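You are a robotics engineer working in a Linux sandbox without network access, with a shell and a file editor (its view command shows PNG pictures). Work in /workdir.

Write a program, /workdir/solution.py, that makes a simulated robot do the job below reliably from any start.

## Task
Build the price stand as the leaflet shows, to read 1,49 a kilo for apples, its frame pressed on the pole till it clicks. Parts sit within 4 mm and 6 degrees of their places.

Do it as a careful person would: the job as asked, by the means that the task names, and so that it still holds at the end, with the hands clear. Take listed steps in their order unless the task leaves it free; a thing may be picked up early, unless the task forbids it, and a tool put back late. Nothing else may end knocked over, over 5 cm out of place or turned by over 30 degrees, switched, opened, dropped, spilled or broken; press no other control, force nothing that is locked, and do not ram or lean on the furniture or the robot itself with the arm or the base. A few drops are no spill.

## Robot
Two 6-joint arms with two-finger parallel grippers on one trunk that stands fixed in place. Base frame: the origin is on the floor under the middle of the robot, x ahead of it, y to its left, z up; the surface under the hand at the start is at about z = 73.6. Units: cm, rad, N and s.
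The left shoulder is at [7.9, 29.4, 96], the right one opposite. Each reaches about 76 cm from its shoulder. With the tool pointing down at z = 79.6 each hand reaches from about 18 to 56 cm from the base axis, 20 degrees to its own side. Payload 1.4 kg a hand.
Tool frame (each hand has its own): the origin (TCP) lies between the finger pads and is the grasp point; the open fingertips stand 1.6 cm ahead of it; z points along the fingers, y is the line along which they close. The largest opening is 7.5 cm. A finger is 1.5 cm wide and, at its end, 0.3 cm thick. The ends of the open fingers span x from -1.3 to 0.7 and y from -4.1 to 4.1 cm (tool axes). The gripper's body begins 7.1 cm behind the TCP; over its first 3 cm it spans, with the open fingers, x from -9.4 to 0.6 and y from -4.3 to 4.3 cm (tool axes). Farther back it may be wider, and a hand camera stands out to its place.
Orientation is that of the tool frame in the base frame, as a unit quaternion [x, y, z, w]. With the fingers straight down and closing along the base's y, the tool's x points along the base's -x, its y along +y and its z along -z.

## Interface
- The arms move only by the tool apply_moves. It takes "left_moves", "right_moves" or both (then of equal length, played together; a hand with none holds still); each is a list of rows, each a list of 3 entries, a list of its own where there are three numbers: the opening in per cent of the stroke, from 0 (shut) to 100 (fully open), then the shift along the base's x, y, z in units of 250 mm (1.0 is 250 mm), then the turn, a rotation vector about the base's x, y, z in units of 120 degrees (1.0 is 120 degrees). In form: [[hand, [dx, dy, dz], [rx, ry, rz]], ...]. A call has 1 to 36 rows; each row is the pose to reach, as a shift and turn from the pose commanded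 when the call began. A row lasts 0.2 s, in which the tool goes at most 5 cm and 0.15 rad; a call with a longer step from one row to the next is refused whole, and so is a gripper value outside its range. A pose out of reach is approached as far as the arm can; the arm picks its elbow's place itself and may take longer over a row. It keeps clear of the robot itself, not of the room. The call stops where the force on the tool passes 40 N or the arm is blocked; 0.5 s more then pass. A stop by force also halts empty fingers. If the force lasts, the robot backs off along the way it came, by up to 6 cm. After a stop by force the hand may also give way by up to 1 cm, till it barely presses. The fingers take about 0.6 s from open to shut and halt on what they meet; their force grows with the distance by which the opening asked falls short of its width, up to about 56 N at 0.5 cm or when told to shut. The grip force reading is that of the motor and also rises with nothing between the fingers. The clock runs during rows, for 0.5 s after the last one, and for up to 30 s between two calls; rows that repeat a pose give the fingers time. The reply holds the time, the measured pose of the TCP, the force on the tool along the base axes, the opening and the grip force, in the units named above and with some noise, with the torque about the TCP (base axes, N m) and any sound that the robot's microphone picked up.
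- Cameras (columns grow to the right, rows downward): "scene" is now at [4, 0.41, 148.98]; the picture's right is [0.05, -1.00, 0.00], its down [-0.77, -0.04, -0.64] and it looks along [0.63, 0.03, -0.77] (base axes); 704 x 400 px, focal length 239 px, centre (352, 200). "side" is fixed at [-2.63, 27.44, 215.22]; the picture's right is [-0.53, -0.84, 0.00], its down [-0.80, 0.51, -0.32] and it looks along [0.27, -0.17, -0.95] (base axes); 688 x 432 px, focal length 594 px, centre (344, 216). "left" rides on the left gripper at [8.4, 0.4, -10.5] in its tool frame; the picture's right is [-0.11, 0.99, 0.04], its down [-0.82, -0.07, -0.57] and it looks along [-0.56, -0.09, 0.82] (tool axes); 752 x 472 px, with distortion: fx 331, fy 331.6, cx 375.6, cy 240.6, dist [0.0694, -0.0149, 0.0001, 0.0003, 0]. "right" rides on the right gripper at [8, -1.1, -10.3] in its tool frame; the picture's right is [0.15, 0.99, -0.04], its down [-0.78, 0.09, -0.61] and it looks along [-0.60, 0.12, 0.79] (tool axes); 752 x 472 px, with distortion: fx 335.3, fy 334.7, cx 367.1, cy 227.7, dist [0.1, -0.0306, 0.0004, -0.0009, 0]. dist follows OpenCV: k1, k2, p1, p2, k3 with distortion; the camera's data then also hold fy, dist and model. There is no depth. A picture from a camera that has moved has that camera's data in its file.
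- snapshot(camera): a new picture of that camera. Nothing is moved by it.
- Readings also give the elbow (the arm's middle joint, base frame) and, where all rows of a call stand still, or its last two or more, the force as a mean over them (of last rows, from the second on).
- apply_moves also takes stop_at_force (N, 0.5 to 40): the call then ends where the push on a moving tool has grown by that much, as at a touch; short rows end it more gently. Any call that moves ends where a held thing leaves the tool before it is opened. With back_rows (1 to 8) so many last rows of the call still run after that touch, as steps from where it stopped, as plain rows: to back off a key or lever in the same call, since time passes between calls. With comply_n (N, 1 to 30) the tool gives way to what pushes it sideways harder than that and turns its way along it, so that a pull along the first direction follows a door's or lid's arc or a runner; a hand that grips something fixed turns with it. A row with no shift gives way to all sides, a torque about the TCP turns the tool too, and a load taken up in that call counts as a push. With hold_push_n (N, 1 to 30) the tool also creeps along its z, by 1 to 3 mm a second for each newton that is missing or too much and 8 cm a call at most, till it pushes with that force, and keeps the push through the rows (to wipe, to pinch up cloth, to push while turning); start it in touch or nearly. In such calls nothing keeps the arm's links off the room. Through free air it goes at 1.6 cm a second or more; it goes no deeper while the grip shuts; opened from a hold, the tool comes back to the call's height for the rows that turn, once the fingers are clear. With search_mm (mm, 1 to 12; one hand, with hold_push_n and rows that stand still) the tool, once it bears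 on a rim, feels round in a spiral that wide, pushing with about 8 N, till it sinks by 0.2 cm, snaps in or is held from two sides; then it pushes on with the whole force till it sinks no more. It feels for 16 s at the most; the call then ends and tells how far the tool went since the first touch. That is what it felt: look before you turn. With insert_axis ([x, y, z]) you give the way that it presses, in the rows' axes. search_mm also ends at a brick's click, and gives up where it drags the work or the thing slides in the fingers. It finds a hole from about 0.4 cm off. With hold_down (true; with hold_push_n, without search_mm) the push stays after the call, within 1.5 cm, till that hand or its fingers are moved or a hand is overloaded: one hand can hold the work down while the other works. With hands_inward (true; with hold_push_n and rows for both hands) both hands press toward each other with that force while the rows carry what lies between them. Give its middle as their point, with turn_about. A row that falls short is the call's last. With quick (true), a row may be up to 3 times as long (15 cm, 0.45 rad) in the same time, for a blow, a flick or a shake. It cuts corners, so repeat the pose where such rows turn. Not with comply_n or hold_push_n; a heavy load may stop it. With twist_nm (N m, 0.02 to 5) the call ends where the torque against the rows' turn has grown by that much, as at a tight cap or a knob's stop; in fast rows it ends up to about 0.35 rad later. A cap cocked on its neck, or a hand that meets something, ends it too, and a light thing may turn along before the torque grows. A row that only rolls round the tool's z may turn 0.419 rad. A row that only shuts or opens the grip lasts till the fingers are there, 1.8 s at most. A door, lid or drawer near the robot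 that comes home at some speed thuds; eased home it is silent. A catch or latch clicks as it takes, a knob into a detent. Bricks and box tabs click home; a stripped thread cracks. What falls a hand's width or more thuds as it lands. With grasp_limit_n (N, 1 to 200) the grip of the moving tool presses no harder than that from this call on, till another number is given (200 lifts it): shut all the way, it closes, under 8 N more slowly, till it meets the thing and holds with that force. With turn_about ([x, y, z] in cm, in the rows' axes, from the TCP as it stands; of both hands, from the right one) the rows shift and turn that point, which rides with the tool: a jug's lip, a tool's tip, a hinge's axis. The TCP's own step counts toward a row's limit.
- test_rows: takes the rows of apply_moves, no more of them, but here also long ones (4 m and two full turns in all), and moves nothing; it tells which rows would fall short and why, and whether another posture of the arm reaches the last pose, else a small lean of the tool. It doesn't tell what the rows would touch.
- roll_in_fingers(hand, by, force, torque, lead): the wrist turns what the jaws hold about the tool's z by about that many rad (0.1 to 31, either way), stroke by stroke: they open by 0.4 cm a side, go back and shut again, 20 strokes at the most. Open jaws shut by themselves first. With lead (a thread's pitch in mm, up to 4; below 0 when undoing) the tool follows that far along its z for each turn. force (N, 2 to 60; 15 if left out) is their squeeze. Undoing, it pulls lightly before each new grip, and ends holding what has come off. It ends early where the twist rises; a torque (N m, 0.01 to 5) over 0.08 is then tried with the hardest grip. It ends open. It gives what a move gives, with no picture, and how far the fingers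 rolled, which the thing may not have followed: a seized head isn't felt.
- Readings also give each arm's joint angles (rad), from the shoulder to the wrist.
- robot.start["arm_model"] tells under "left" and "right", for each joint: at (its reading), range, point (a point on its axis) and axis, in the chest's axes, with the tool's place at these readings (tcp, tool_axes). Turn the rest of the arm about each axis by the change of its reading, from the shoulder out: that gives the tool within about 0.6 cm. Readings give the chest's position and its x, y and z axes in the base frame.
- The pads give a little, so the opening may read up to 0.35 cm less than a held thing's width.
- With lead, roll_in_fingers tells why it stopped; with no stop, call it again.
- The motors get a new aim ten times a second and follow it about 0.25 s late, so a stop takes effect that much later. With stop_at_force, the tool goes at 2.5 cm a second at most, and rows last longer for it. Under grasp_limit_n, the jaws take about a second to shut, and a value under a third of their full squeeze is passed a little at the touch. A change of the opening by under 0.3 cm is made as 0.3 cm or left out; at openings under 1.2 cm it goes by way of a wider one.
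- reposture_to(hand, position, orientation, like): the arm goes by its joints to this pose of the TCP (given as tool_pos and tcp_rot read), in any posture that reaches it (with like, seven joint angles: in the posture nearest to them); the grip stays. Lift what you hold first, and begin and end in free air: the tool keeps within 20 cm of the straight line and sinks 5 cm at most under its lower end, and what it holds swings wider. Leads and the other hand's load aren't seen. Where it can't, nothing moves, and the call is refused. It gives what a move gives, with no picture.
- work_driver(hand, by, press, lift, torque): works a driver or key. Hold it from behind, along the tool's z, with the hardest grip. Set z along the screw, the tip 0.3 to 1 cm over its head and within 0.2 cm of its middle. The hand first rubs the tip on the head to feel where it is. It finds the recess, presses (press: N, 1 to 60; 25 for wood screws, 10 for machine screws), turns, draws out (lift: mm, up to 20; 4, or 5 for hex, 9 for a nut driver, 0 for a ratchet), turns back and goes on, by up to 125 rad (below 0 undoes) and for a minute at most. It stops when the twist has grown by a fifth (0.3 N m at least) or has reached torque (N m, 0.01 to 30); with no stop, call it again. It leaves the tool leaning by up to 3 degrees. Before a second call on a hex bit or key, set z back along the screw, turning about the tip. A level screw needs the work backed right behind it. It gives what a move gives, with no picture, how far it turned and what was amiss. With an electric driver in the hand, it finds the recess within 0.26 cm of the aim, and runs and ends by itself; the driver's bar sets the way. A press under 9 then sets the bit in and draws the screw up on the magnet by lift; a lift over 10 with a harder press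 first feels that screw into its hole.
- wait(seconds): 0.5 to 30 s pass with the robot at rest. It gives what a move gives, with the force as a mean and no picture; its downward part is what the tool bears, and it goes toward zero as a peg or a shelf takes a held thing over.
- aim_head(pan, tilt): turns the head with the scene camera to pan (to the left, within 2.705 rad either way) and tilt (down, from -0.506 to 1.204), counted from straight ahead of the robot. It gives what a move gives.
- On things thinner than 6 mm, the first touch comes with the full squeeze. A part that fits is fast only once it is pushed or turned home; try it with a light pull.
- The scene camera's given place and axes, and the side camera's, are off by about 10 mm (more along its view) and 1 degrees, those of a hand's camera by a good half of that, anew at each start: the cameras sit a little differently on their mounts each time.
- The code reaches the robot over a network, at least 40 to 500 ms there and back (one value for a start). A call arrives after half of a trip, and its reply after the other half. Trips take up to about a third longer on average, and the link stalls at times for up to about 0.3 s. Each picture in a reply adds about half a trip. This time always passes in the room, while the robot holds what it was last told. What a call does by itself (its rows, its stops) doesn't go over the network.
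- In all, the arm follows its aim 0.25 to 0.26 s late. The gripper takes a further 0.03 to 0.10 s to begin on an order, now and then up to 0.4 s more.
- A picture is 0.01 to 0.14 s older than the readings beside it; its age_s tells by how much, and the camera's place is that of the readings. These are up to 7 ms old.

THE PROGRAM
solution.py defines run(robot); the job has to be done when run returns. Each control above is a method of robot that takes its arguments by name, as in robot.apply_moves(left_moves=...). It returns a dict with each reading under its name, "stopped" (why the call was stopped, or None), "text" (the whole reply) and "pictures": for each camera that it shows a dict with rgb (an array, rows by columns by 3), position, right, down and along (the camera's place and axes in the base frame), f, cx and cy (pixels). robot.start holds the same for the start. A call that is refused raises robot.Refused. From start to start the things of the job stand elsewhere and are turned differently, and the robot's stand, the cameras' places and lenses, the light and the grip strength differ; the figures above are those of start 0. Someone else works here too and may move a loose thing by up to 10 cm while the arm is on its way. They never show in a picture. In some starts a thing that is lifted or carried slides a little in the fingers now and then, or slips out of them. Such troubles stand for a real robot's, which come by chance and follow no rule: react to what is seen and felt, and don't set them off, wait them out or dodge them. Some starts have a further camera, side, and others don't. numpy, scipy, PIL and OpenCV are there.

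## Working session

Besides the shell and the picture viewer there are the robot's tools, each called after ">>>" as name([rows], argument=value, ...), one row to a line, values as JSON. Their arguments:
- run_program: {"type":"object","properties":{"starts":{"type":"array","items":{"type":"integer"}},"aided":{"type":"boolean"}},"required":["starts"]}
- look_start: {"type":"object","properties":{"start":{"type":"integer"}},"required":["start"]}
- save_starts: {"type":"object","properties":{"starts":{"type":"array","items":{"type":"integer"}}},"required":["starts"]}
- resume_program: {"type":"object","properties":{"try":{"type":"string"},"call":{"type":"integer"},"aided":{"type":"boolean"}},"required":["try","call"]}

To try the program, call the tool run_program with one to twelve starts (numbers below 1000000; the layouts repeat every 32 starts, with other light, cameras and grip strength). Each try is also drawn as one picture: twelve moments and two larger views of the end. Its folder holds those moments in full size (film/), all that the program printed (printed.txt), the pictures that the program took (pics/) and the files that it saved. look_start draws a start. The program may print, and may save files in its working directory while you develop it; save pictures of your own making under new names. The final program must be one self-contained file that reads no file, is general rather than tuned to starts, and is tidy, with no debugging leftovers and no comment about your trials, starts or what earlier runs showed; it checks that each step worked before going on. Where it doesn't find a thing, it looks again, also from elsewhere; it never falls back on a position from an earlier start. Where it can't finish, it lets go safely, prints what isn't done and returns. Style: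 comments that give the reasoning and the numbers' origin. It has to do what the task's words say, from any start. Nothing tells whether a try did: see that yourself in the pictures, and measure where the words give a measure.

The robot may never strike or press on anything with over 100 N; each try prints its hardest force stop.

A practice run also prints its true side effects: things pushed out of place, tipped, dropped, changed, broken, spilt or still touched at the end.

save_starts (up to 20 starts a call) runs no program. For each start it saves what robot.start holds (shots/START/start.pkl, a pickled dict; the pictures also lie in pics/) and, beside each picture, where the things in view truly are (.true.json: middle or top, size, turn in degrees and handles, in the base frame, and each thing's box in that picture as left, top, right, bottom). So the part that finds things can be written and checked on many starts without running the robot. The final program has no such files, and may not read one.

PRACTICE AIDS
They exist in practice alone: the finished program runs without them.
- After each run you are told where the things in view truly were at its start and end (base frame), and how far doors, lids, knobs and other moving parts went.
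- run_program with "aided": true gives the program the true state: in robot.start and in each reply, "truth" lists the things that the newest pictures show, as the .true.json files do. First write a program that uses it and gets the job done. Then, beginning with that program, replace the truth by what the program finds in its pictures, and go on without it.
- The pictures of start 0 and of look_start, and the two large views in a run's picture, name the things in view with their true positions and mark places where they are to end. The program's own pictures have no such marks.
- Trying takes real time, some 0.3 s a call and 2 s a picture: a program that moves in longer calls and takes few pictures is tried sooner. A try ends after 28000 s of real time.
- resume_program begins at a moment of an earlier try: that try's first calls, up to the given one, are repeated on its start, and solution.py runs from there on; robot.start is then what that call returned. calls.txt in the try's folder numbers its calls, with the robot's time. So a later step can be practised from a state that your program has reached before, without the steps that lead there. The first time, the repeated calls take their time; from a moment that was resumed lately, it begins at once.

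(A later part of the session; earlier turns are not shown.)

View /workdir/runs/081_start800/film.png

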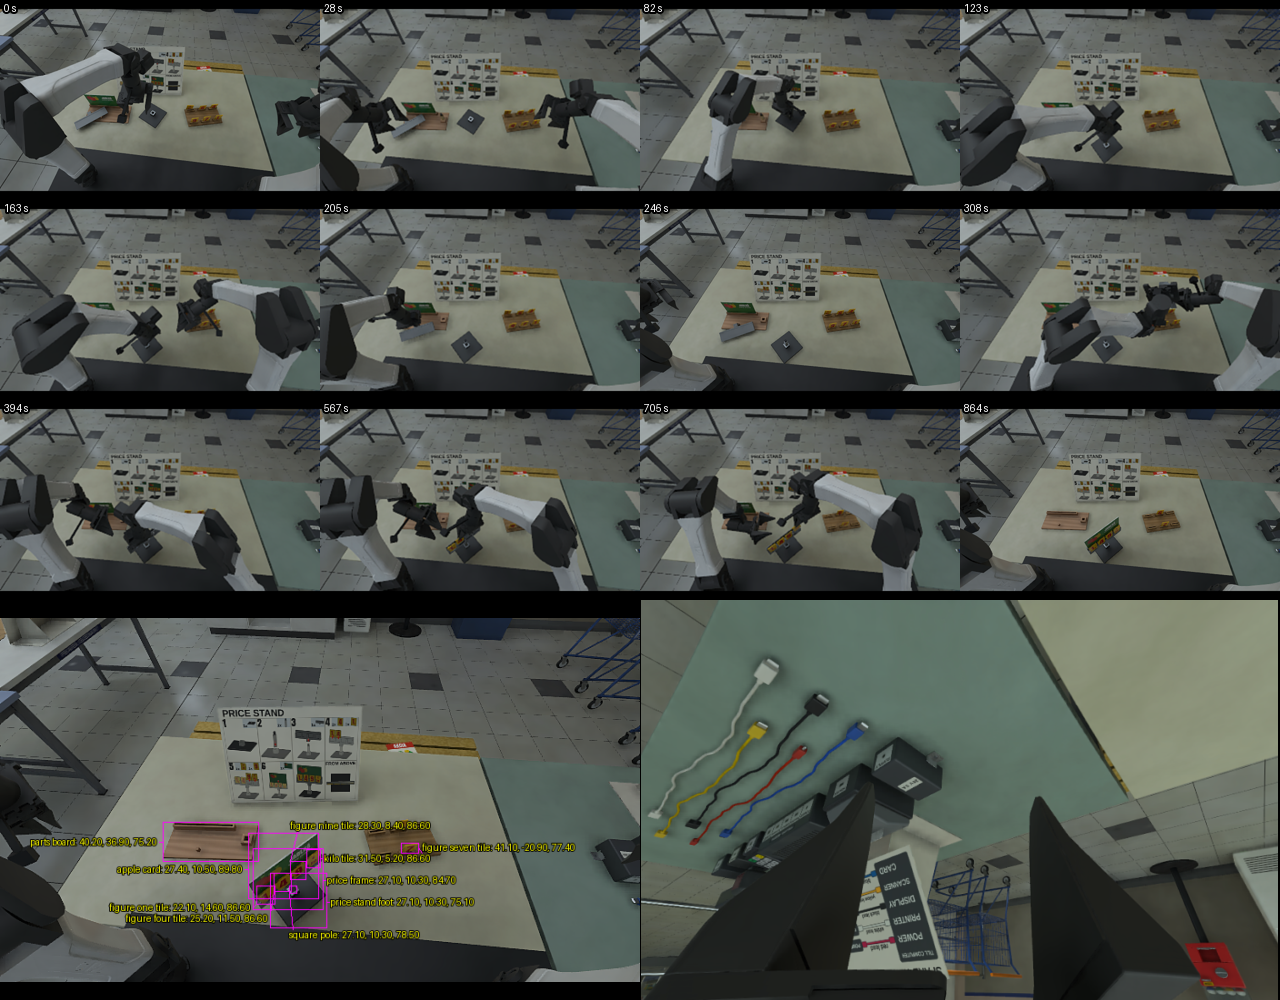

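```bash
cd /workdir; sed -n 1110,1405p solution.py
```

```text
# How loosely a thing rests: standard deviations of three shifts and three turns.

ON_TABLE = (0.4, 0.4, 0.03, 0.003, 0.003, 0.03)
STANDING = (0.15, 0.15, 0.02, 0.04, 0.02, 0.04)
LYING = (0.4, 0.4, 0.4, 0.05, 0.05, 0.05)
# Between the pads, in the tool's axes: a part can only slide and turn along them.
GRIPPED = (0.3, 0.04, 0.3, 0.012, 0.06, 0.012)
HEAD_READING = vec(1, 1, 1.5, 0.02, 0.02, 0.02)
TABLE = 73.9    # the nominal height; the robot may stand 1 cm higher or lower
# Shares of matching edge points. A right fit gives 0.6 to 0.9, clutter about 0.2,
# and a fit that has slipped by one edge up to 0.45.
SURE, FOUND = 0.62, 0.48
# The finger's outline that faces the hand camera: x, thickness behind the pad, z.
FINGER_LINE = np.array([[0.92, 1.99, -5.08], [0.76, 0.62, -1.4], [0.55, 0.26, 1.53], [0.55, 0, 1.53],
                        [-0.53, 0, 1.57], [-1.8, 0, 0.15], [-4.14, 0, -3.5]])
HAND_CORNERS = np.transpose(grid([-9.4, 0.8], [-6.2, 6.2], [-10, -6.6]))
# Swung outward, the arms hide nothing of the table from the head.
PARKED = {"left": vec(0.85, 0, 1.6, 1.2, 0, 0), "right": vec(-0.85, 0, 1.6, 1.2, 0, 0)}


class Rig:
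    """Both arms, the cameras and what they have found out about the things."""

    def __init__(self, robot):
        self.robot = robot
        self.left, self.right = self.arms = Arm(robot, "left"), Arm(robot, "right")
        self.left.other, self.right.other = self.right, self.left
        self.rng = np.random.default_rng(0)
        self.world = World(1.0, TABLE)
        self.daring = 0     # how much of the spare in the arms' balls is given up
        self.head, self.head_error = None, np.eye(4)    # its camera as read, and the true one in those axes
        self.brink = vec(19, 0)     # the table's near edge; till it is seen, just before the robot's platform

    def inland(self, points):
        """How far a set of points stays on the table, from its near edge."""
        return (points[..., 0] - self.brink[0] - self.brink[1] * points[..., 1]).min(-1)

    def holder(self, name):
        return next((arm for arm in self.arms if arm.held == name), None)

    def place(self, name):
        """A thing's pose; a held one goes with its hand."""
        for arm in self.arms:
            if arm.held:
                self.world.move(arm.held, arm.tool @ arm.in_hand)
        return self.world.poses.get(name)

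    def lowest(self, name):
        return placed(self.place(name), self.world.balls(name))[:, 2].min()

    def room(self, arm, q, width=None, without=(), alone=False):
        """The least gap round the arm at these joint angles, with what it holds
        or else with an empty hand of that width. `alone` leaves the other arm out."""
        self.place(None)
        if width is None:
            # A heavy part sways and sags, so it gets a millimetre more for each newton.
            load = self.world.balls(arm.held, arm.in_hand) + [0, 0, 0, 0.15 * arm.load] if arm.held else ()
            balls, without = arm.balls(q, max(arm.width, arm.opening), load), (arm.held, *without)
        else:
            balls = arm.balls(q, width)
        balls[..., :14, 3] -= self.daring
        gap = self.world.room(balls, without)
        for upper_arm in (balls[..., :2, :], placed(shift(*SHOULDER[arm.side]), SHOULDER_BALL)):
            gap = np.minimum(gap, gap_between(upper_arm, balls[..., 9:, :]) + 1)
        if not alone:
            other = arm.other
            gap = np.minimum(gap, arm_gap(balls, other.balls(other.q, other.width)))
        return gap

    def strain(self, arm, tools, widths, alone=True):
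        """The cost of each tool pose: it grows as slack and room run out."""
        q, slack = arm.joints(tools)
        cost, near = np.full(slack.shape, np.inf), slack > -0.3 * self.daring
        if near.any():
            room = self.room(arm, q[near], np.broadcast_to(widths, slack.shape)[near], alone=alone)
            cost[near] = np.where(room > 0.1, 2 / (0.5 + slack[near]) + 0.4 / np.maximum(room, 0.1), np.inf)
        return cost

    def go(self, arm, goal):
        """Takes an arm to these joint angles on a free way."""
        route = find_route(arm.q, goal, lambda q: self.room(arm, q), self.rng)
        if route is None:
            raise Trouble(f"no free way for the {arm.side} arm")
        arm.travel(route)

    def reach(self, arm, tool):
        """Takes a tool to a pose on a free way."""
        goal, slack = arm.joints(tool)
        if slack < -0.8:
            raise Trouble(f"the {arm.side} hand can't reach that far")
        self.go(arm, goal)

    def park(self, arm):
        if np.abs(arm.q - PARKED[arm.side]).max() > 0.2:
            self.go(arm, PARKED[arm.side])

    def hiders(self, arm, own):
        """The arm's parts as (shape, pose, margin), for its own camera or another."""
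        fingers = [Solid(piece * [1, s, 1]) for piece in finger_corners(arm.width) for s in (1, -1)]
        parts = [(finger, arm.tool, 0.07 if own else 0.25) for finger in fingers] + [(Solid(HAND_CORNERS), arm.tool, 0.2)]
        return parts if own else parts + [(Balls(arm.balls(arm.q, arm.width)[:16]), np.eye(4), 0.3)]

    def face(self, arm, points, merit, distances, without=(), busy=None):
        """Takes the hand's camera to where it sees the points, if it can. `merit`
        rates the directions from the points to the camera. The other arm is left
        room to go on to the joint angles `busy`."""
        middle, other = np.mean(points, axis=0), arm.other
        azimuth, elevation, distance = grid(np.arange(24) * np.pi / 12, rad([8, 20, 32, 45, 60, 75]), distances)
        eyes = shift(*middle) @ rz(azimuth) @ ry(-elevation) @ shift(distance, 0, 0) @ ry(-np.pi / 2)
        # The fingers fill one half of the picture, so aim 17 degrees off its middle.
        tools = eyes[:, None] @ rz(np.arange(12) * np.pi / 6) @ rx(-0.29) @ inv(arm.mount)
        q, slack = arm.joints(tools)
        self.place(None)
        hiders, score = self.hiders(other, False), np.full(slack.shape, -np.inf)
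        for i in np.flatnonzero(slack.max(1) > 1):
            eye = eyes[i, :3, 3]
            score[i] = merit(unit(eye - middle)) - 2 * self.world.hidden(eye, points, without, hiders).mean() - 0.01 * distance[i]
        x, y, z = np.moveaxis(apply(inv(tools @ arm.mount), points), -1, 0)
        score -= 2 * np.mean((abs(x) > z) | (y < -0.62 * z) | (y > 0.05 * z), axis=-1)    # out of the free half
        score = np.where(slack > 1, score - 0.05 * norm(q - arm.q, axis=-1), -np.inf).ravel()
        q = q.reshape(-1, 6)[np.argsort(-score)[:np.isfinite(score).sum()]]
        q = q[arm_gap(arm.balls(q, arm.width), other.balls(other.q if busy is None else busy, STROKE)) > 3]
        for goal in q[self.room(arm, q) > 3][:12:2] if len(q) else ():
            route = find_route(arm.q, goal, lambda q: self.room(arm, q), self.rng)
            if route:
                arm.travel(route)
                return True
        return False

    def calibrate(self, arm):
        """The camera's given place in the hand is about 0.5 cm off. Its own
        fingers show the true one, which is what grasping needs. Of two pictures
        with different backgrounds, the one that matches better is taken."""
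        line, results = FINGER_LINE + [0, arm.width / 2, 0], []
        mounts = arm.given_mount @ shift(*grid(*[np.arange(-1.8, 1.81, 0.12)] * 2, np.arange(-3.2, 3.21, 0.16)))
        for view in (View(self.robot.start["pictures"][arm.side]), arm.snapshot()):
            fit = Fit()
            fit.add_view("camera", view, arm.given_mount)
            fit.tie("base", "camera", (0.4, 0.4, 0.7, 0.01, 0.01, 0.01))
            fit.add_body("fingers", Outline([line, line * [1, -1, 1]]), np.eye(4), on="base")
            likeliest = np.argsort(-fit.rate("fingers", arm.given_mount @ inv(mounts)))[:40:4]
            best_of(fit, [{"camera": M} for M in mounts[likeliest]], (8, 4, 2))
            results.append((fit.quality()[0], fit.poses["camera"]))
        quality, arm.mount = max(results, key=FIRST)
        if quality < SURE:      # one finger alone gives 0.5
            raise Trouble(f"the {arm.side} camera doesn't show its fingers")

    def scene(self, names, views, without=(), margin=0.3):
        """A fit of the cameras and the named things, tied as they rest. The other
        things only hide."""
        world, fit = self.world, Fit()
        self.place(None)
        fit.views = views
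        if "scene" in views:
            fit.poses["scene"] = self.head @ self.head_error
            fit.tie("base", "scene", HEAD_READING, self.head)
        for arm in self.arms:
            fit.poses[arm.side] = arm.camera
            fit.tie("base", arm.side, arm.doubt * READING, at=inv(arm.mount))
            for own, seen_by in ((True, arm), (False, arm.other)):
                for shape, M, spare in self.hiders(arm, own):
                    fit.add_block(shape, M, spare, arm.side, [seen_by.side])
        for name, M in world.poses.items():
            if name in names:
                fit.add_body(name, world.shape(name), M)
            elif name not in without:
                fit.add_block(world.shape(name), M, margin)
        for name in names:
            parent, sigma, seat = world.rests[name]
            arm = next((arm for arm in self.arms if arm.side == parent), None)
            if arm:
                fit.tie(parent, name, GRIPPED, inv(arm.mount) @ arm.squared(), at=inv(arm.in_hand))
            elif parent in names:
                fit.tie(parent, name, sigma, seat)
            else:
                fit.tie("base", name, sigma, world.level(world.poses[name]) if sigma is ON_TABLE else None)
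        return fit

    def locate(self, fit, arms, more):
        """Finds the hands' cameras one after the other, by the resting things in
        their own pictures. A held part is left out of the onlooker's picture till
        the end, where it tells that part's direction well but not its distance."""
        views, fit.views, bodies = fit.views, {}, dict(fit.bodies)
        marks = [name for name in bodies if not self.holder(name)]
        for name in set(bodies) - set(marks):
            fit.add_body(name, self.world.shape(name), fit.poses[name], views=[self.holder(name).side])

        def moved(changes):
            return [{n: change @ fit.poses[n] for n in (v, arm.held) if n in fit.poses} for change in changes]

        for arm in sorted(arms, key=lambda arm: bool(arm.held)):
            v, doubt = arm.side, arm.doubt + more
            fit.views[v] = views[v]
            if marks:
                found = [fit.poses[v]] + search(fit, v, marks, doubt, self.rng, int(2 + 5 * doubt))
                best_of(fit, moved(found @ inv(fit.poses[v])), (7, 4, 3), marks, v)
        fit.bodies = bodies
        if arm.held in bodies and len(arms) == 2 and doubt > 0.5:
            middle, eye = apply(fit.poses[arm.held], self.world.shape(arm.held).middle), fit.poses[arm.other.side]
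            changes = [eye @ inv(M) for M in search(fit, arm.other.side, [arm.held], doubt, self.rng, 1 if marks else 16)]
            changes += [shift(*spot - middle + depth * unit(spot - eye[:3, 3])) for depth in np.linspace(-1.8, 1.8, 7)
                        for spot in [middle] + [apply(change, middle) for change in changes[:1]]]
            # Two hands on the card both see it edge-on, and then the readings are the better guide.
            best_of(fit, moved(changes), (6, 3), bodies, trust=0.012 if list(bodies) == ["card"] else 0.003)

    def fitted(self, views, names, focus, more):
        """One fit of the hands' pictures, and the share of its worst match."""
        fit = self.scene(names, views)
        self.locate(fit, [getattr(self, side) for side in views], more)
        fit.solve((5, 3, 2))
        for name in focus:
            best_of(fit, [{}] + [{name: M} for M in self.alternatives(fit, name, 3, 1 + more)], (3, 2), [name])
        # A part that shows few points, some of them faint, gets the benefit of the doubt,
        # and so does a held one where there is nothing to see at all.
        shares = [(share * count + 15 * SURE) / (count + 15) for share, count in map(fit.quality, focus) if count > 10]
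        shares += [share for share, count in (fit.quality(view=v) for v in views) if count > 20]
        return float(min(shares, default=FOUND * any(map(self.holder, focus)))), fit

    def slips(self, arm, views, names):
        """The likeliest other poses of a part between the pads: slid by up to 3.6 cm,
        and turned by up to 52 degrees. The card's only show to the onlooker, and a
        hand alone can only tell how far the pole has sunk."""
        if len(views) == 1:
            return arm.in_hand @ shift(0, 0, -np.linspace(0.8, 2.4, 5))
        fit, located = self.scene(names, views), self.fitted(views, [n for n in names if n != arm.held], (), 0.8)[1]
        fit.poses.update(located.poses)
        fit.views = {v: view for v, view in views.items() if (v, arm.held) != (arm.side, "card")}
        tool, found = fit.poses[arm.side] @ inv(arm.mount), []
        x, z, angles = grid(*[np.linspace(-3.6, 3.6, 49)] * 2, rad(range(-7, 8)))
        for angle in rad(range(-45, 46, 15)):
            fit.poses[arm.held], poses = tool @ ry(angle) @ arm.in_hand, shift(x, 0, z) @ ry(angle + angles) @ arm.in_hand
            rates = fit.rate(arm.held, tool @ poses)
            for _ in range(4):
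                i = np.argmax(rates)
                found.append((rates[i], poses[i]))
                rates[np.hypot(x - x[i], z - z[i]) < 0.7] = 0
        return [M for _, M in sorted(found, key=FIRST, reverse=True)[:6]]

    def look(self, arms, names, focus=()):
        """Fits new pictures from these hands and learns from them where the
        tools and the named things are. Those in focus may have slid a little.
        Each of them has to match, and so has each picture as a whole; if that
        isn't sure, the search is made again more widely. A held part that still
        matches badly, though in plain view, may have slipped between the pads. And from
        afar, the lying frame looks much the same with its socket on the other side."""
        views, results = {arm.side: arm.snapshot() for arm in arms}, []
        held, in_hand = arms[0].held, arms[0].in_hand
        for more in (0, 0.8):
            results.append(self.fitted(views, names, focus, more))
            if results[-1][0] > SURE:
                break
        plain = held in focus and (held == "pole" or held in ("frame", "card") and len(arms) == 2)
        if plain and all(fit.quality(held)[0] < SURE for _, fit in results):
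            for arms[0].in_hand in self.slips(arms[0], views, names):
                share, fit = self.fitted(views, names, focus, 0.4)
                # An unlikely pose has to match better.
                results.append((min(share, fit.quality(held)[0] - (SURE - FOUND)), fit))
            arms[0].in_hand = in_hand
        if "frame" in focus and self.world.rests["frame"][1] is LYING and arms[0].doubt > 0.6:
            before = self.world.poses["frame"]
            self.world.move("frame", before @ turn([0, np.pi, 0], 4.7 * self.world.scale * UP))
            share, fit = self.fitted(views, names, focus, 0.4)
            results.append((share - 0.05, fit))
            self.world.move("frame", before)
        share, fit = max(results, key=FIRST)
        if share < FOUND:
            raise Trouble(f"the {' and the '.join(focus or names)} can't be seen where expected")
        for arm in self.arms:
            arm.seen_at(fit.poses[arm.side], arm in arms and (len(arms) == 2 or names != [arm.held]))
            if arm.held in names:
                arm.in_hand = inv(arm.tool) @ fit.poses[arm.held]
        self.world.update({name: fit.poses[name] for name in names})
        return share

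    def sees(self, arms, names, focus=()):
        """A look that tells how well it matched, and 0 if it didn't."""
        try:
            return self.look(arms, names, focus)
        except Trouble:
            return 0

    def alternatives(self, fit, name, count, spread=1):
        """Other likely poses of a thing within the play of its rest. Thin parts
        have pairs of close edges, between which a local fit can slip."""
        _, _, _, weight = next(tie for tie in fit.ties if tie[1] == name)
        steps = self.rng.normal(size=(1500, 6)) * self.rng.uniform(0.3, 2.5 * spread, (1500, 1)) @ np.linalg.inv(weight).T
        poses = fit.poses[name] @ pose(Rotation.from_rotvec(steps[:, 3:]).as_matrix(), steps[:, :3])
        corners = self.world.balls(name)[:, :3]
        chosen = [fit.poses[name]]
        for M in poses[np.argsort(-fit.rate(name, poses))[:60]]:
            if len(chosen) <= count and norm(apply(np.array(chosen), corners) - apply(M, corners), axis=2).max(1).min() > 0.3:
                chosen.append(M)
        return chosen[1:]


# ------------------------------------------------------------ finding things
```

```bash
cd /workdir; n=$(grep -n '^class Job' solution.py | cut -d: -f1); sed -n "$((n-12)),\$p" solution.py
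```

```text
        arm.held = None
        arm.grip(arm.width + by)
        arm.line(arm.tool @ BACK, step=0.8)


# ------------------------------------------------------------------- the job

SEATED = (0.03, 0.03, 0.03, 0.02, 0.02, 0.025)
ENTERED = (0.04, 0.04, 0.6, 0.02, 0.02, 0.025)
ROUND = np.array([(1, 0, 0), (0, 1, 0), (-1, 0, 0), (0, -1, 0), (1, 0, 0), (0, 0, 0)])


class Job(Hands):
    """The leaflet's steps."""

    def seats(self, name):
        """A part's seats on its parent. The pole and the foot are square, so only
        the frame decides which way the stand faces."""
        seats = self.world.at(*JOINTS[name].seat) @ QUARTERS
        if name == "frame":
            return seats[[np.argmin(apart(self.world.poses["pole"] @ seats, self.station)[1])]]
        return seats if name == "pole" else seats[:1]

    def effort(self, station):
        """The cost of the whole job with the stand at a station, by a dry run."""
        world, total, self.station = self.world, 0, station
        saved = dict(world.poses), dict(world.rests)
        world.poses["foot"] = station
        for name, joint in list(JOINTS.items())[1:]:
            goals = world.poses[joint.parent] @ self.seats(name)
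            total += (self.plan(name, Grasps(world, kind_of(name)), goals, tries=6) or [30])[0]
            world.poses[name], world.rests[name] = goals[0], (joint.parent, SEATED, None)
        world.poses, world.rests = saved
        return total

    def rough_effort(self, stations):
        """The same for many stations at once, by the arms' reach alone."""
        world, total, seats = self.world, 0, {"table": stations[:, None, None]}

        def least(arm, costs):
            """Over some of the cheaper grasps, and the four ways round of a square part."""
            i = self.rng.permutation(np.flatnonzero(costs <= costs.min() + 5))[:48 // len(turns)]
            slack = np.min([arm.joints(seats[name] @ turns @ M @ grasps.tool[i])[1] for M in ways], axis=0)
            return np.min(costs[i] + np.where(slack > 0, 2 / (0.5 + abs(slack)), np.inf), axis=(1, 2))

        for name, joint in JOINTS.items():
            seats[name], grasps = seats[joint.parent] @ world.at(*joint.seat), Grasps(world, kind_of(name))
            turns = rz(np.arange(4 if name in ("foot", "pole") else 1)[:, None] * np.pi / 2)
            ways, costs = (np.eye(4), HOVER @ joint.poses(world.scale)[0]), []
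            for arm in self.arms:
                picks = self.pick_costs(arm, name, grasps)
                costs += [least(arm, picks), picks.min() + HANDOVER + least(arm.other, 3 * grasps.cost)]
            total += np.min(costs, axis=0).clip(0, 30)
        return total

    def choose_station(self):
        """Where to build: a free spot, well on the table, that the parts get to
        with little strain and few changes of hands. Near the middle, the idle hand
        can look on best."""
        world, others = self.world, [n for n in self.world.poses if n != "foot"]
        x, y, yaw = grid(range(28, 51, 2), range(-36, 37, 2), rad(range(-145, 0, 20)))
        stations = shift(x, y, world.table) @ rz(yaw)
        foot, frame = placed(stations, world.balls("foot")), placed(stations, world.balls("frame", shift(0, 0, 5))[::3])
        room = world.room(np.hstack([foot, frame]), only=others)
        jut = np.maximum(0.5 - self.inland(foot), 0)
        free, cost = (room > 1.5) & (jut < 2.5), np.full(len(x), np.inf)
        extra = 0.12 * np.hypot(x - 33, y) + abs(yaw + rad(45)) + 5 / np.maximum(room, 1) + 3 * jut
        if free.any():
            cost[free] = extra[free] + self.rough_effort(stations[free])
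        tried = [(self.effort(M) + 1, 1, M) for M in world.poses["foot"] @ QUARTERS
                 if -2.2 < yaw_of(M) < 0 and not self.holder("foot")]
        while len(tried) < 10 and np.isfinite(cost.min()):
            i = np.argmin(cost)
            tried.append((self.effort(stations[i]) + extra[i], extra[i], stations[i]))
            # What the rough count has missed at this station, it will have at similar ones.
            distance = np.hypot(x - x[i], y - y[i]) / 15 + 2 * abs(yaw - yaw[i])
            cost += np.where(distance < 0.3, np.inf, np.clip(tried[-1][0] + 2 - cost[i], 0, 8) * np.exp(-distance ** 2))
        if not tried:
            raise Trouble("there is no room for the stand")
        # The heavy foot comes down a centimetre or two beside its aim. A good station bears that.
        tried = [(np.mean([self.effort(shift(*1.3 * side) @ M) for side in ROUND[:4]]) + extra, M)
                 for _, extra, M in sorted(tried, key=FIRST)[:3]]
        self.station = min(tried, key=FIRST)[1]

    def place_foot(self):
        world = self.world
        self.choose_station()
        goals = self.station @ QUARTERS
        distance, angle = apart(goals, self.place("foot"))
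        if not self.holder("foot") and np.any((distance < 1) & (angle < 0.1)):
            return
        arm = self.fetch("foot", goals)
        goal = goals[np.argmin(self.put_costs(arm, "foot", inv(arm.in_hand)[None], vec(arm.width), goals))]
        self.reach(arm, shift(0, 0, LIFT["foot"]) @ goal @ inv(arm.in_hand))
        self.look([arm], ["foot"], ["foot"])
        arm.trace([shift(0, 0, z) @ world.level(self.place("foot")) @ inv(arm.in_hand) for z in (1.5, -0.8)], 0.5)
        world.move("foot", world.level(self.place("foot")))
        world.rests["foot"] = ("table", ON_TABLE, None)
        self.release(arm, 3)
        self.look([arm], ["foot"], ["foot"])

    def onlookers(self, arm, name, seat):
        """The hands that watch a part go in. The working hand's own camera sees a
        flat part edge-on and can mistake one wall for the next, so the other one
        looks on obliquely, best from the front."""
        def merit(direction):
            x, y, z = direction @ seat[:3, :3]
            return -abs(abs(y) - 0.6) - abs(z - 0.5) - 0.15 * y

        half, _, height = self.world.shape(name).hi.max(0)
        points = apply(seat @ self.world.at(0, 0, JOINTS[name].depth), np.transpose(grid([-half, 0, half], [0], [-4, 1, height])))
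        watching = self.face(arm.other, points, merit, (23, 28, 33, 38), self.world.company("foot") + [name],
                             busy=arm.joints(seat @ inv(arm.in_hand))[0])
        return [arm, arm.other] if watching else [arm]

    def insert(self, name):
        world, joint = self.world, JOINTS[name]
        seats = self.seats(name)
        arm = self.fetch(name, world.poses[joint.parent] @ seats)
        seat = seats[np.argmin(self.put_costs(arm, name, inv(arm.in_hand)[None], vec(arm.width), world.poses[joint.parent] @ seats))]
        marks, way, peg = world.company("foot") + [name], joint.poses(world.scale), joint.way is SPIRAL
        home = 0.5 if kind_of(name) == "tile" else -0.4     # a tile drops its last bit: the fingers don't fit into its pocket

        def tool(M):
            return world.poses[joint.parent] @ seat @ M @ inv(arm.in_hand)

        def offset():
            return (inv(world.poses[joint.parent] @ seat) @ self.place(name))[:3, 3]

        def watch():
            before = arm.in_hand
            self.look(eyes, marks, [name, joint.parent])
            if apart(before, arm.in_hand)[1] > 0.2:     # too much for the way as it was planned
                raise Trouble(f"the {name} has turned in the fingers")

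        def down():
            return "snap" in arm.heard or offset()[2] < home + 1.4

        def enter(way, limit):
            """One try to get the part into its opening and down. Beside its opening
            it would be 0.7 cm off or more; the cameras may err by `limit`."""
            watch()
            arm.line(tool(way[0]), step=0.5)
            watch()
            arm.settle(tool(way[0]), vec(0.12, 0.12, 0.35, 0.025, 0.025, 0.015), arm.in_hand)
            against = shift(*-0.25 * peg * arm.skid())
            arm.trace([tool(way[1]), *against @ tool(way[2:-1]), tool(way[-1])], 0.2)
            if "snap" in arm.heard:
                return True
            watch()
            x, y, z = offset()
            if abs(x) > limit + 0.15 or abs(y) > limit or z > joint.depth * world.scale - 0.45:
                return False
            arm.trace([tool(shift(0, 0, max(z, home))), tool(shift(0, 0, home))], 0.3)
            if not down():      # askew, it wedges; rocking by 3 degrees frees it
                arm.trace([tool(turn(0.05 * side * [peg, 1, 0], joint.depth * UP) @ shift(0, 0, home)) for side in ROUND], 0.3)
            return down()

        self.reach(arm, tool(HOVER @ way[0]))
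        eyes, bias = self.onlookers(arm, name, world.poses[joint.parent] @ seat), np.zeros(3)
        for limit in (0.33, 0.4, 0.45, 0.5):
            if enter(shift(*bias) @ way, limit):
                break
            bias -= 0.25 * peg * offset() * [1, 1, 0]       # or it would miss the same way again
            arm.trace([shift(0, 0, way[0][2, 3] + 1 - offset()[2]) @ arm.tool], 0.4)
        else:
            raise Trouble(f"the {name} doesn't go in")
        for force in (12, 17, 22, 27, 32) if name == "frame" else ():
            if "snap" not in arm.heard:
                arm.press(force)
        if name == "frame" and "snap" not in arm.heard:
            raise Trouble("the frame doesn't click")
        world.move(name, self.place(name))
        world.rests[name] = (joint.parent, ENTERED, seat)
        self.release(arm, 1.2)
        self.verify(eyes, [name])

    def verify(self, eyes, names):
        """Looks whether parts that were let go sit on their seats."""
        world = self.world
        for name in names:
            parent, _, seat = world.rests[name]
            world.move(name, world.poses[parent] @ seat)
            # The click vouches for the frame's height.
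            world.rests[name] = (parent, SEATED if name == "frame" else ENTERED, seat)
        self.look(eyes, world.company("foot"), names)
        for name in names:
            parent, _, seat = world.rests[name]
            height = (inv(world.poses[parent] @ seat) @ world.poses[name])[2, 3]
            if height > 0.35:
                raise Trouble(f"the {name} sits {height:.1f} cm too high")
            world.rests[name] = (parent, SEATED, seat)

    def inspect(self, names):
        """With the hands clear, looks at the stand from its front. Gives those of
        the parts that are not on their seats or don't read as they should, the
        latter with their reading."""
        world, amiss = self.world, {}
        points = apply(world.poses["foot"] @ rz(yaw_of(self.station) - yaw_of(world.poses["foot"])),
                       np.transpose(grid([-9, 0, 9], [0], [5, 14, 23])))
        front = unit(apply(world.poses["frame"] if world.rests["frame"][0] == "pole" else self.station, [0, -90, 40]) - points.mean(0))
        arm = next((arm for arm in self.arms[::-1] if self.face(arm, points, lambda u: 3 * u @ front, (26, 31, 36), world.company("foot"))), None)
        if arm is None:
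            raise Trouble("no hand gets to look at the stand")
        for name in names:
            label = None
            try:
                self.verify([arm], [name])
                label = kind_of(name) in ("tile", "card") and self.figure({arm.side: arm.view}, arm.side, name)
                if label and label not in name + " apples":
                    raise Trouble(f"the {name} reads as \"{label}\"")
            except Trouble as trouble:
                print("Check:", trouble)
                amiss[name] = label
        return amiss

    def withdraw(self):
        """Takes both arms away from the things, an empty hand along its fingers
        and a full one upward, and notes where a part has left its hand."""
        def feel(arm):
            if arm.held:
                arm.send([arm.aim])     # the fingers go on shutting
                if arm.width < 0.6 * arm.firm - 0.02:
                    self.world.settle(arm.held, self.world.level(self.place(arm.held)))
                    arm.held, arm.load = None, 0

        def clear(arm):
            if self.room(arm, arm.q) < 2:
                arm.trace([shift(0, 0, 5) @ arm.tool if arm.held else arm.tool @ BACK], 0.6)

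        def rest(arm):
            self.park(arm)
            arm.opening = 0 if arm.held else STROKE     # shut, the fingers hide more from the camera

        for arm in self.arms:
            feel(arm)
        # Twice, since one arm may be in the other's way.
        for arm, move in itertools.product(2 * sorted(self.arms, key=lambda arm: bool(arm.held)), (clear, rest)):
            try:
                move(arm)
            except Trouble:
                feel(arm)

    def recover(self, name):
        """After a trouble: stands back and sees where things are now. Tells whether
        the part is in its place after all."""
        self.withdraw()
        arm = self.holder(name)
        if arm and name != "card":      # that one would fall flat, and can't be picked up then
            arm.setbacks += 1
            if arm.setbacks > 2:        # most likely it isn't held as it should be
                self.put_down(arm)
        views = self.overview()
        for plate in PLATES:
            if not self.holder(plate):
                self.seek(views, "scene", plate, 14) or self.seek(views, "scene", plate, *ANYWHERE)
        if self.holder(name) or name in ("foot", "check"):
            return False
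        amiss = {name: None} if self.world.rests[name][2] is None else self.inspect([name])
        if amiss and amiss[name] != "back":
            self.seek(views, "scene", name, 25)
            self.find(name, self.world.middle(name))
        return not amiss

    def put_down(self, arm):
        """Leaves what a hand holds on a free spot of the table, as low as it can."""
        world, name = self.world, arm.held
        x, y, yaw, pitch = grid(range(30, 56, 4), range(-44, 45, 4), rad(range(0, 360, 45)), rad([-45, 0, 45]))
        tools = shift(x, y, 0) @ rz(yaw) @ DOWN @ ry(pitch)
        tools = tools[self.inland(placed(tools, world.balls(name, arm.in_hand))) > 10]      # it may topple and roll
        heights = placed(tools, world.balls(name, arm.in_hand))[..., 2]
        tools[:, 2, 3] = world.table + 4 - np.minimum(heights.min(1), -2)
        q, slack = arm.joints(tools)
        i = np.argmax(np.minimum(np.minimum(self.room(arm, q), slack), 2.5) - 0.1 * np.ptp(heights, axis=1))
        self.go(arm, q[i])
        arm.trace([shift(0, 0, -4) @ tools[i]], 0.5)
        world.settle(name, self.place(name))
        self.release(arm, 3)
        self.park(arm)

    def step(self, name, attempt):
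        """Does one step. Gives the steps that turn out to need doing again."""
        self.daring = 0.5 * min(attempt, 2)
        if name == "survey":
            self.withdraw()
            self.survey(attempt)
        elif attempt and self.recover(name):
            pass
        elif name == "foot":
            self.place_foot()
        elif name == "check":
            self.withdraw()
            amiss = list(self.inspect(list(JOINTS)[3:]))
            return amiss + ["check"] * bool(amiss)
        else:
            self.insert(name)
        return []

    def build(self):
        steps, attempts = ["survey", *JOINTS, "check"], collections.Counter()
        while steps and attempts[steps[0]] < 9:
            name = steps[0]
            try:
                steps = self.step(name, attempts[name]) + steps[1:]
            except (Trouble, self.robot.Refused) as trouble:
                print(f"Trouble with the {name}: {trouble}")
            attempts[name] += 1
        print("Not done: " + ", ".join(steps) if steps else "The price stand is built.")
        for arm in self.arms:
            with contextlib.suppress(Trouble, self.robot.Refused):
                self.withdraw()
                if arm.held:
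                    self.put_down(arm)


def run(robot):
    Job(robot).build()
```

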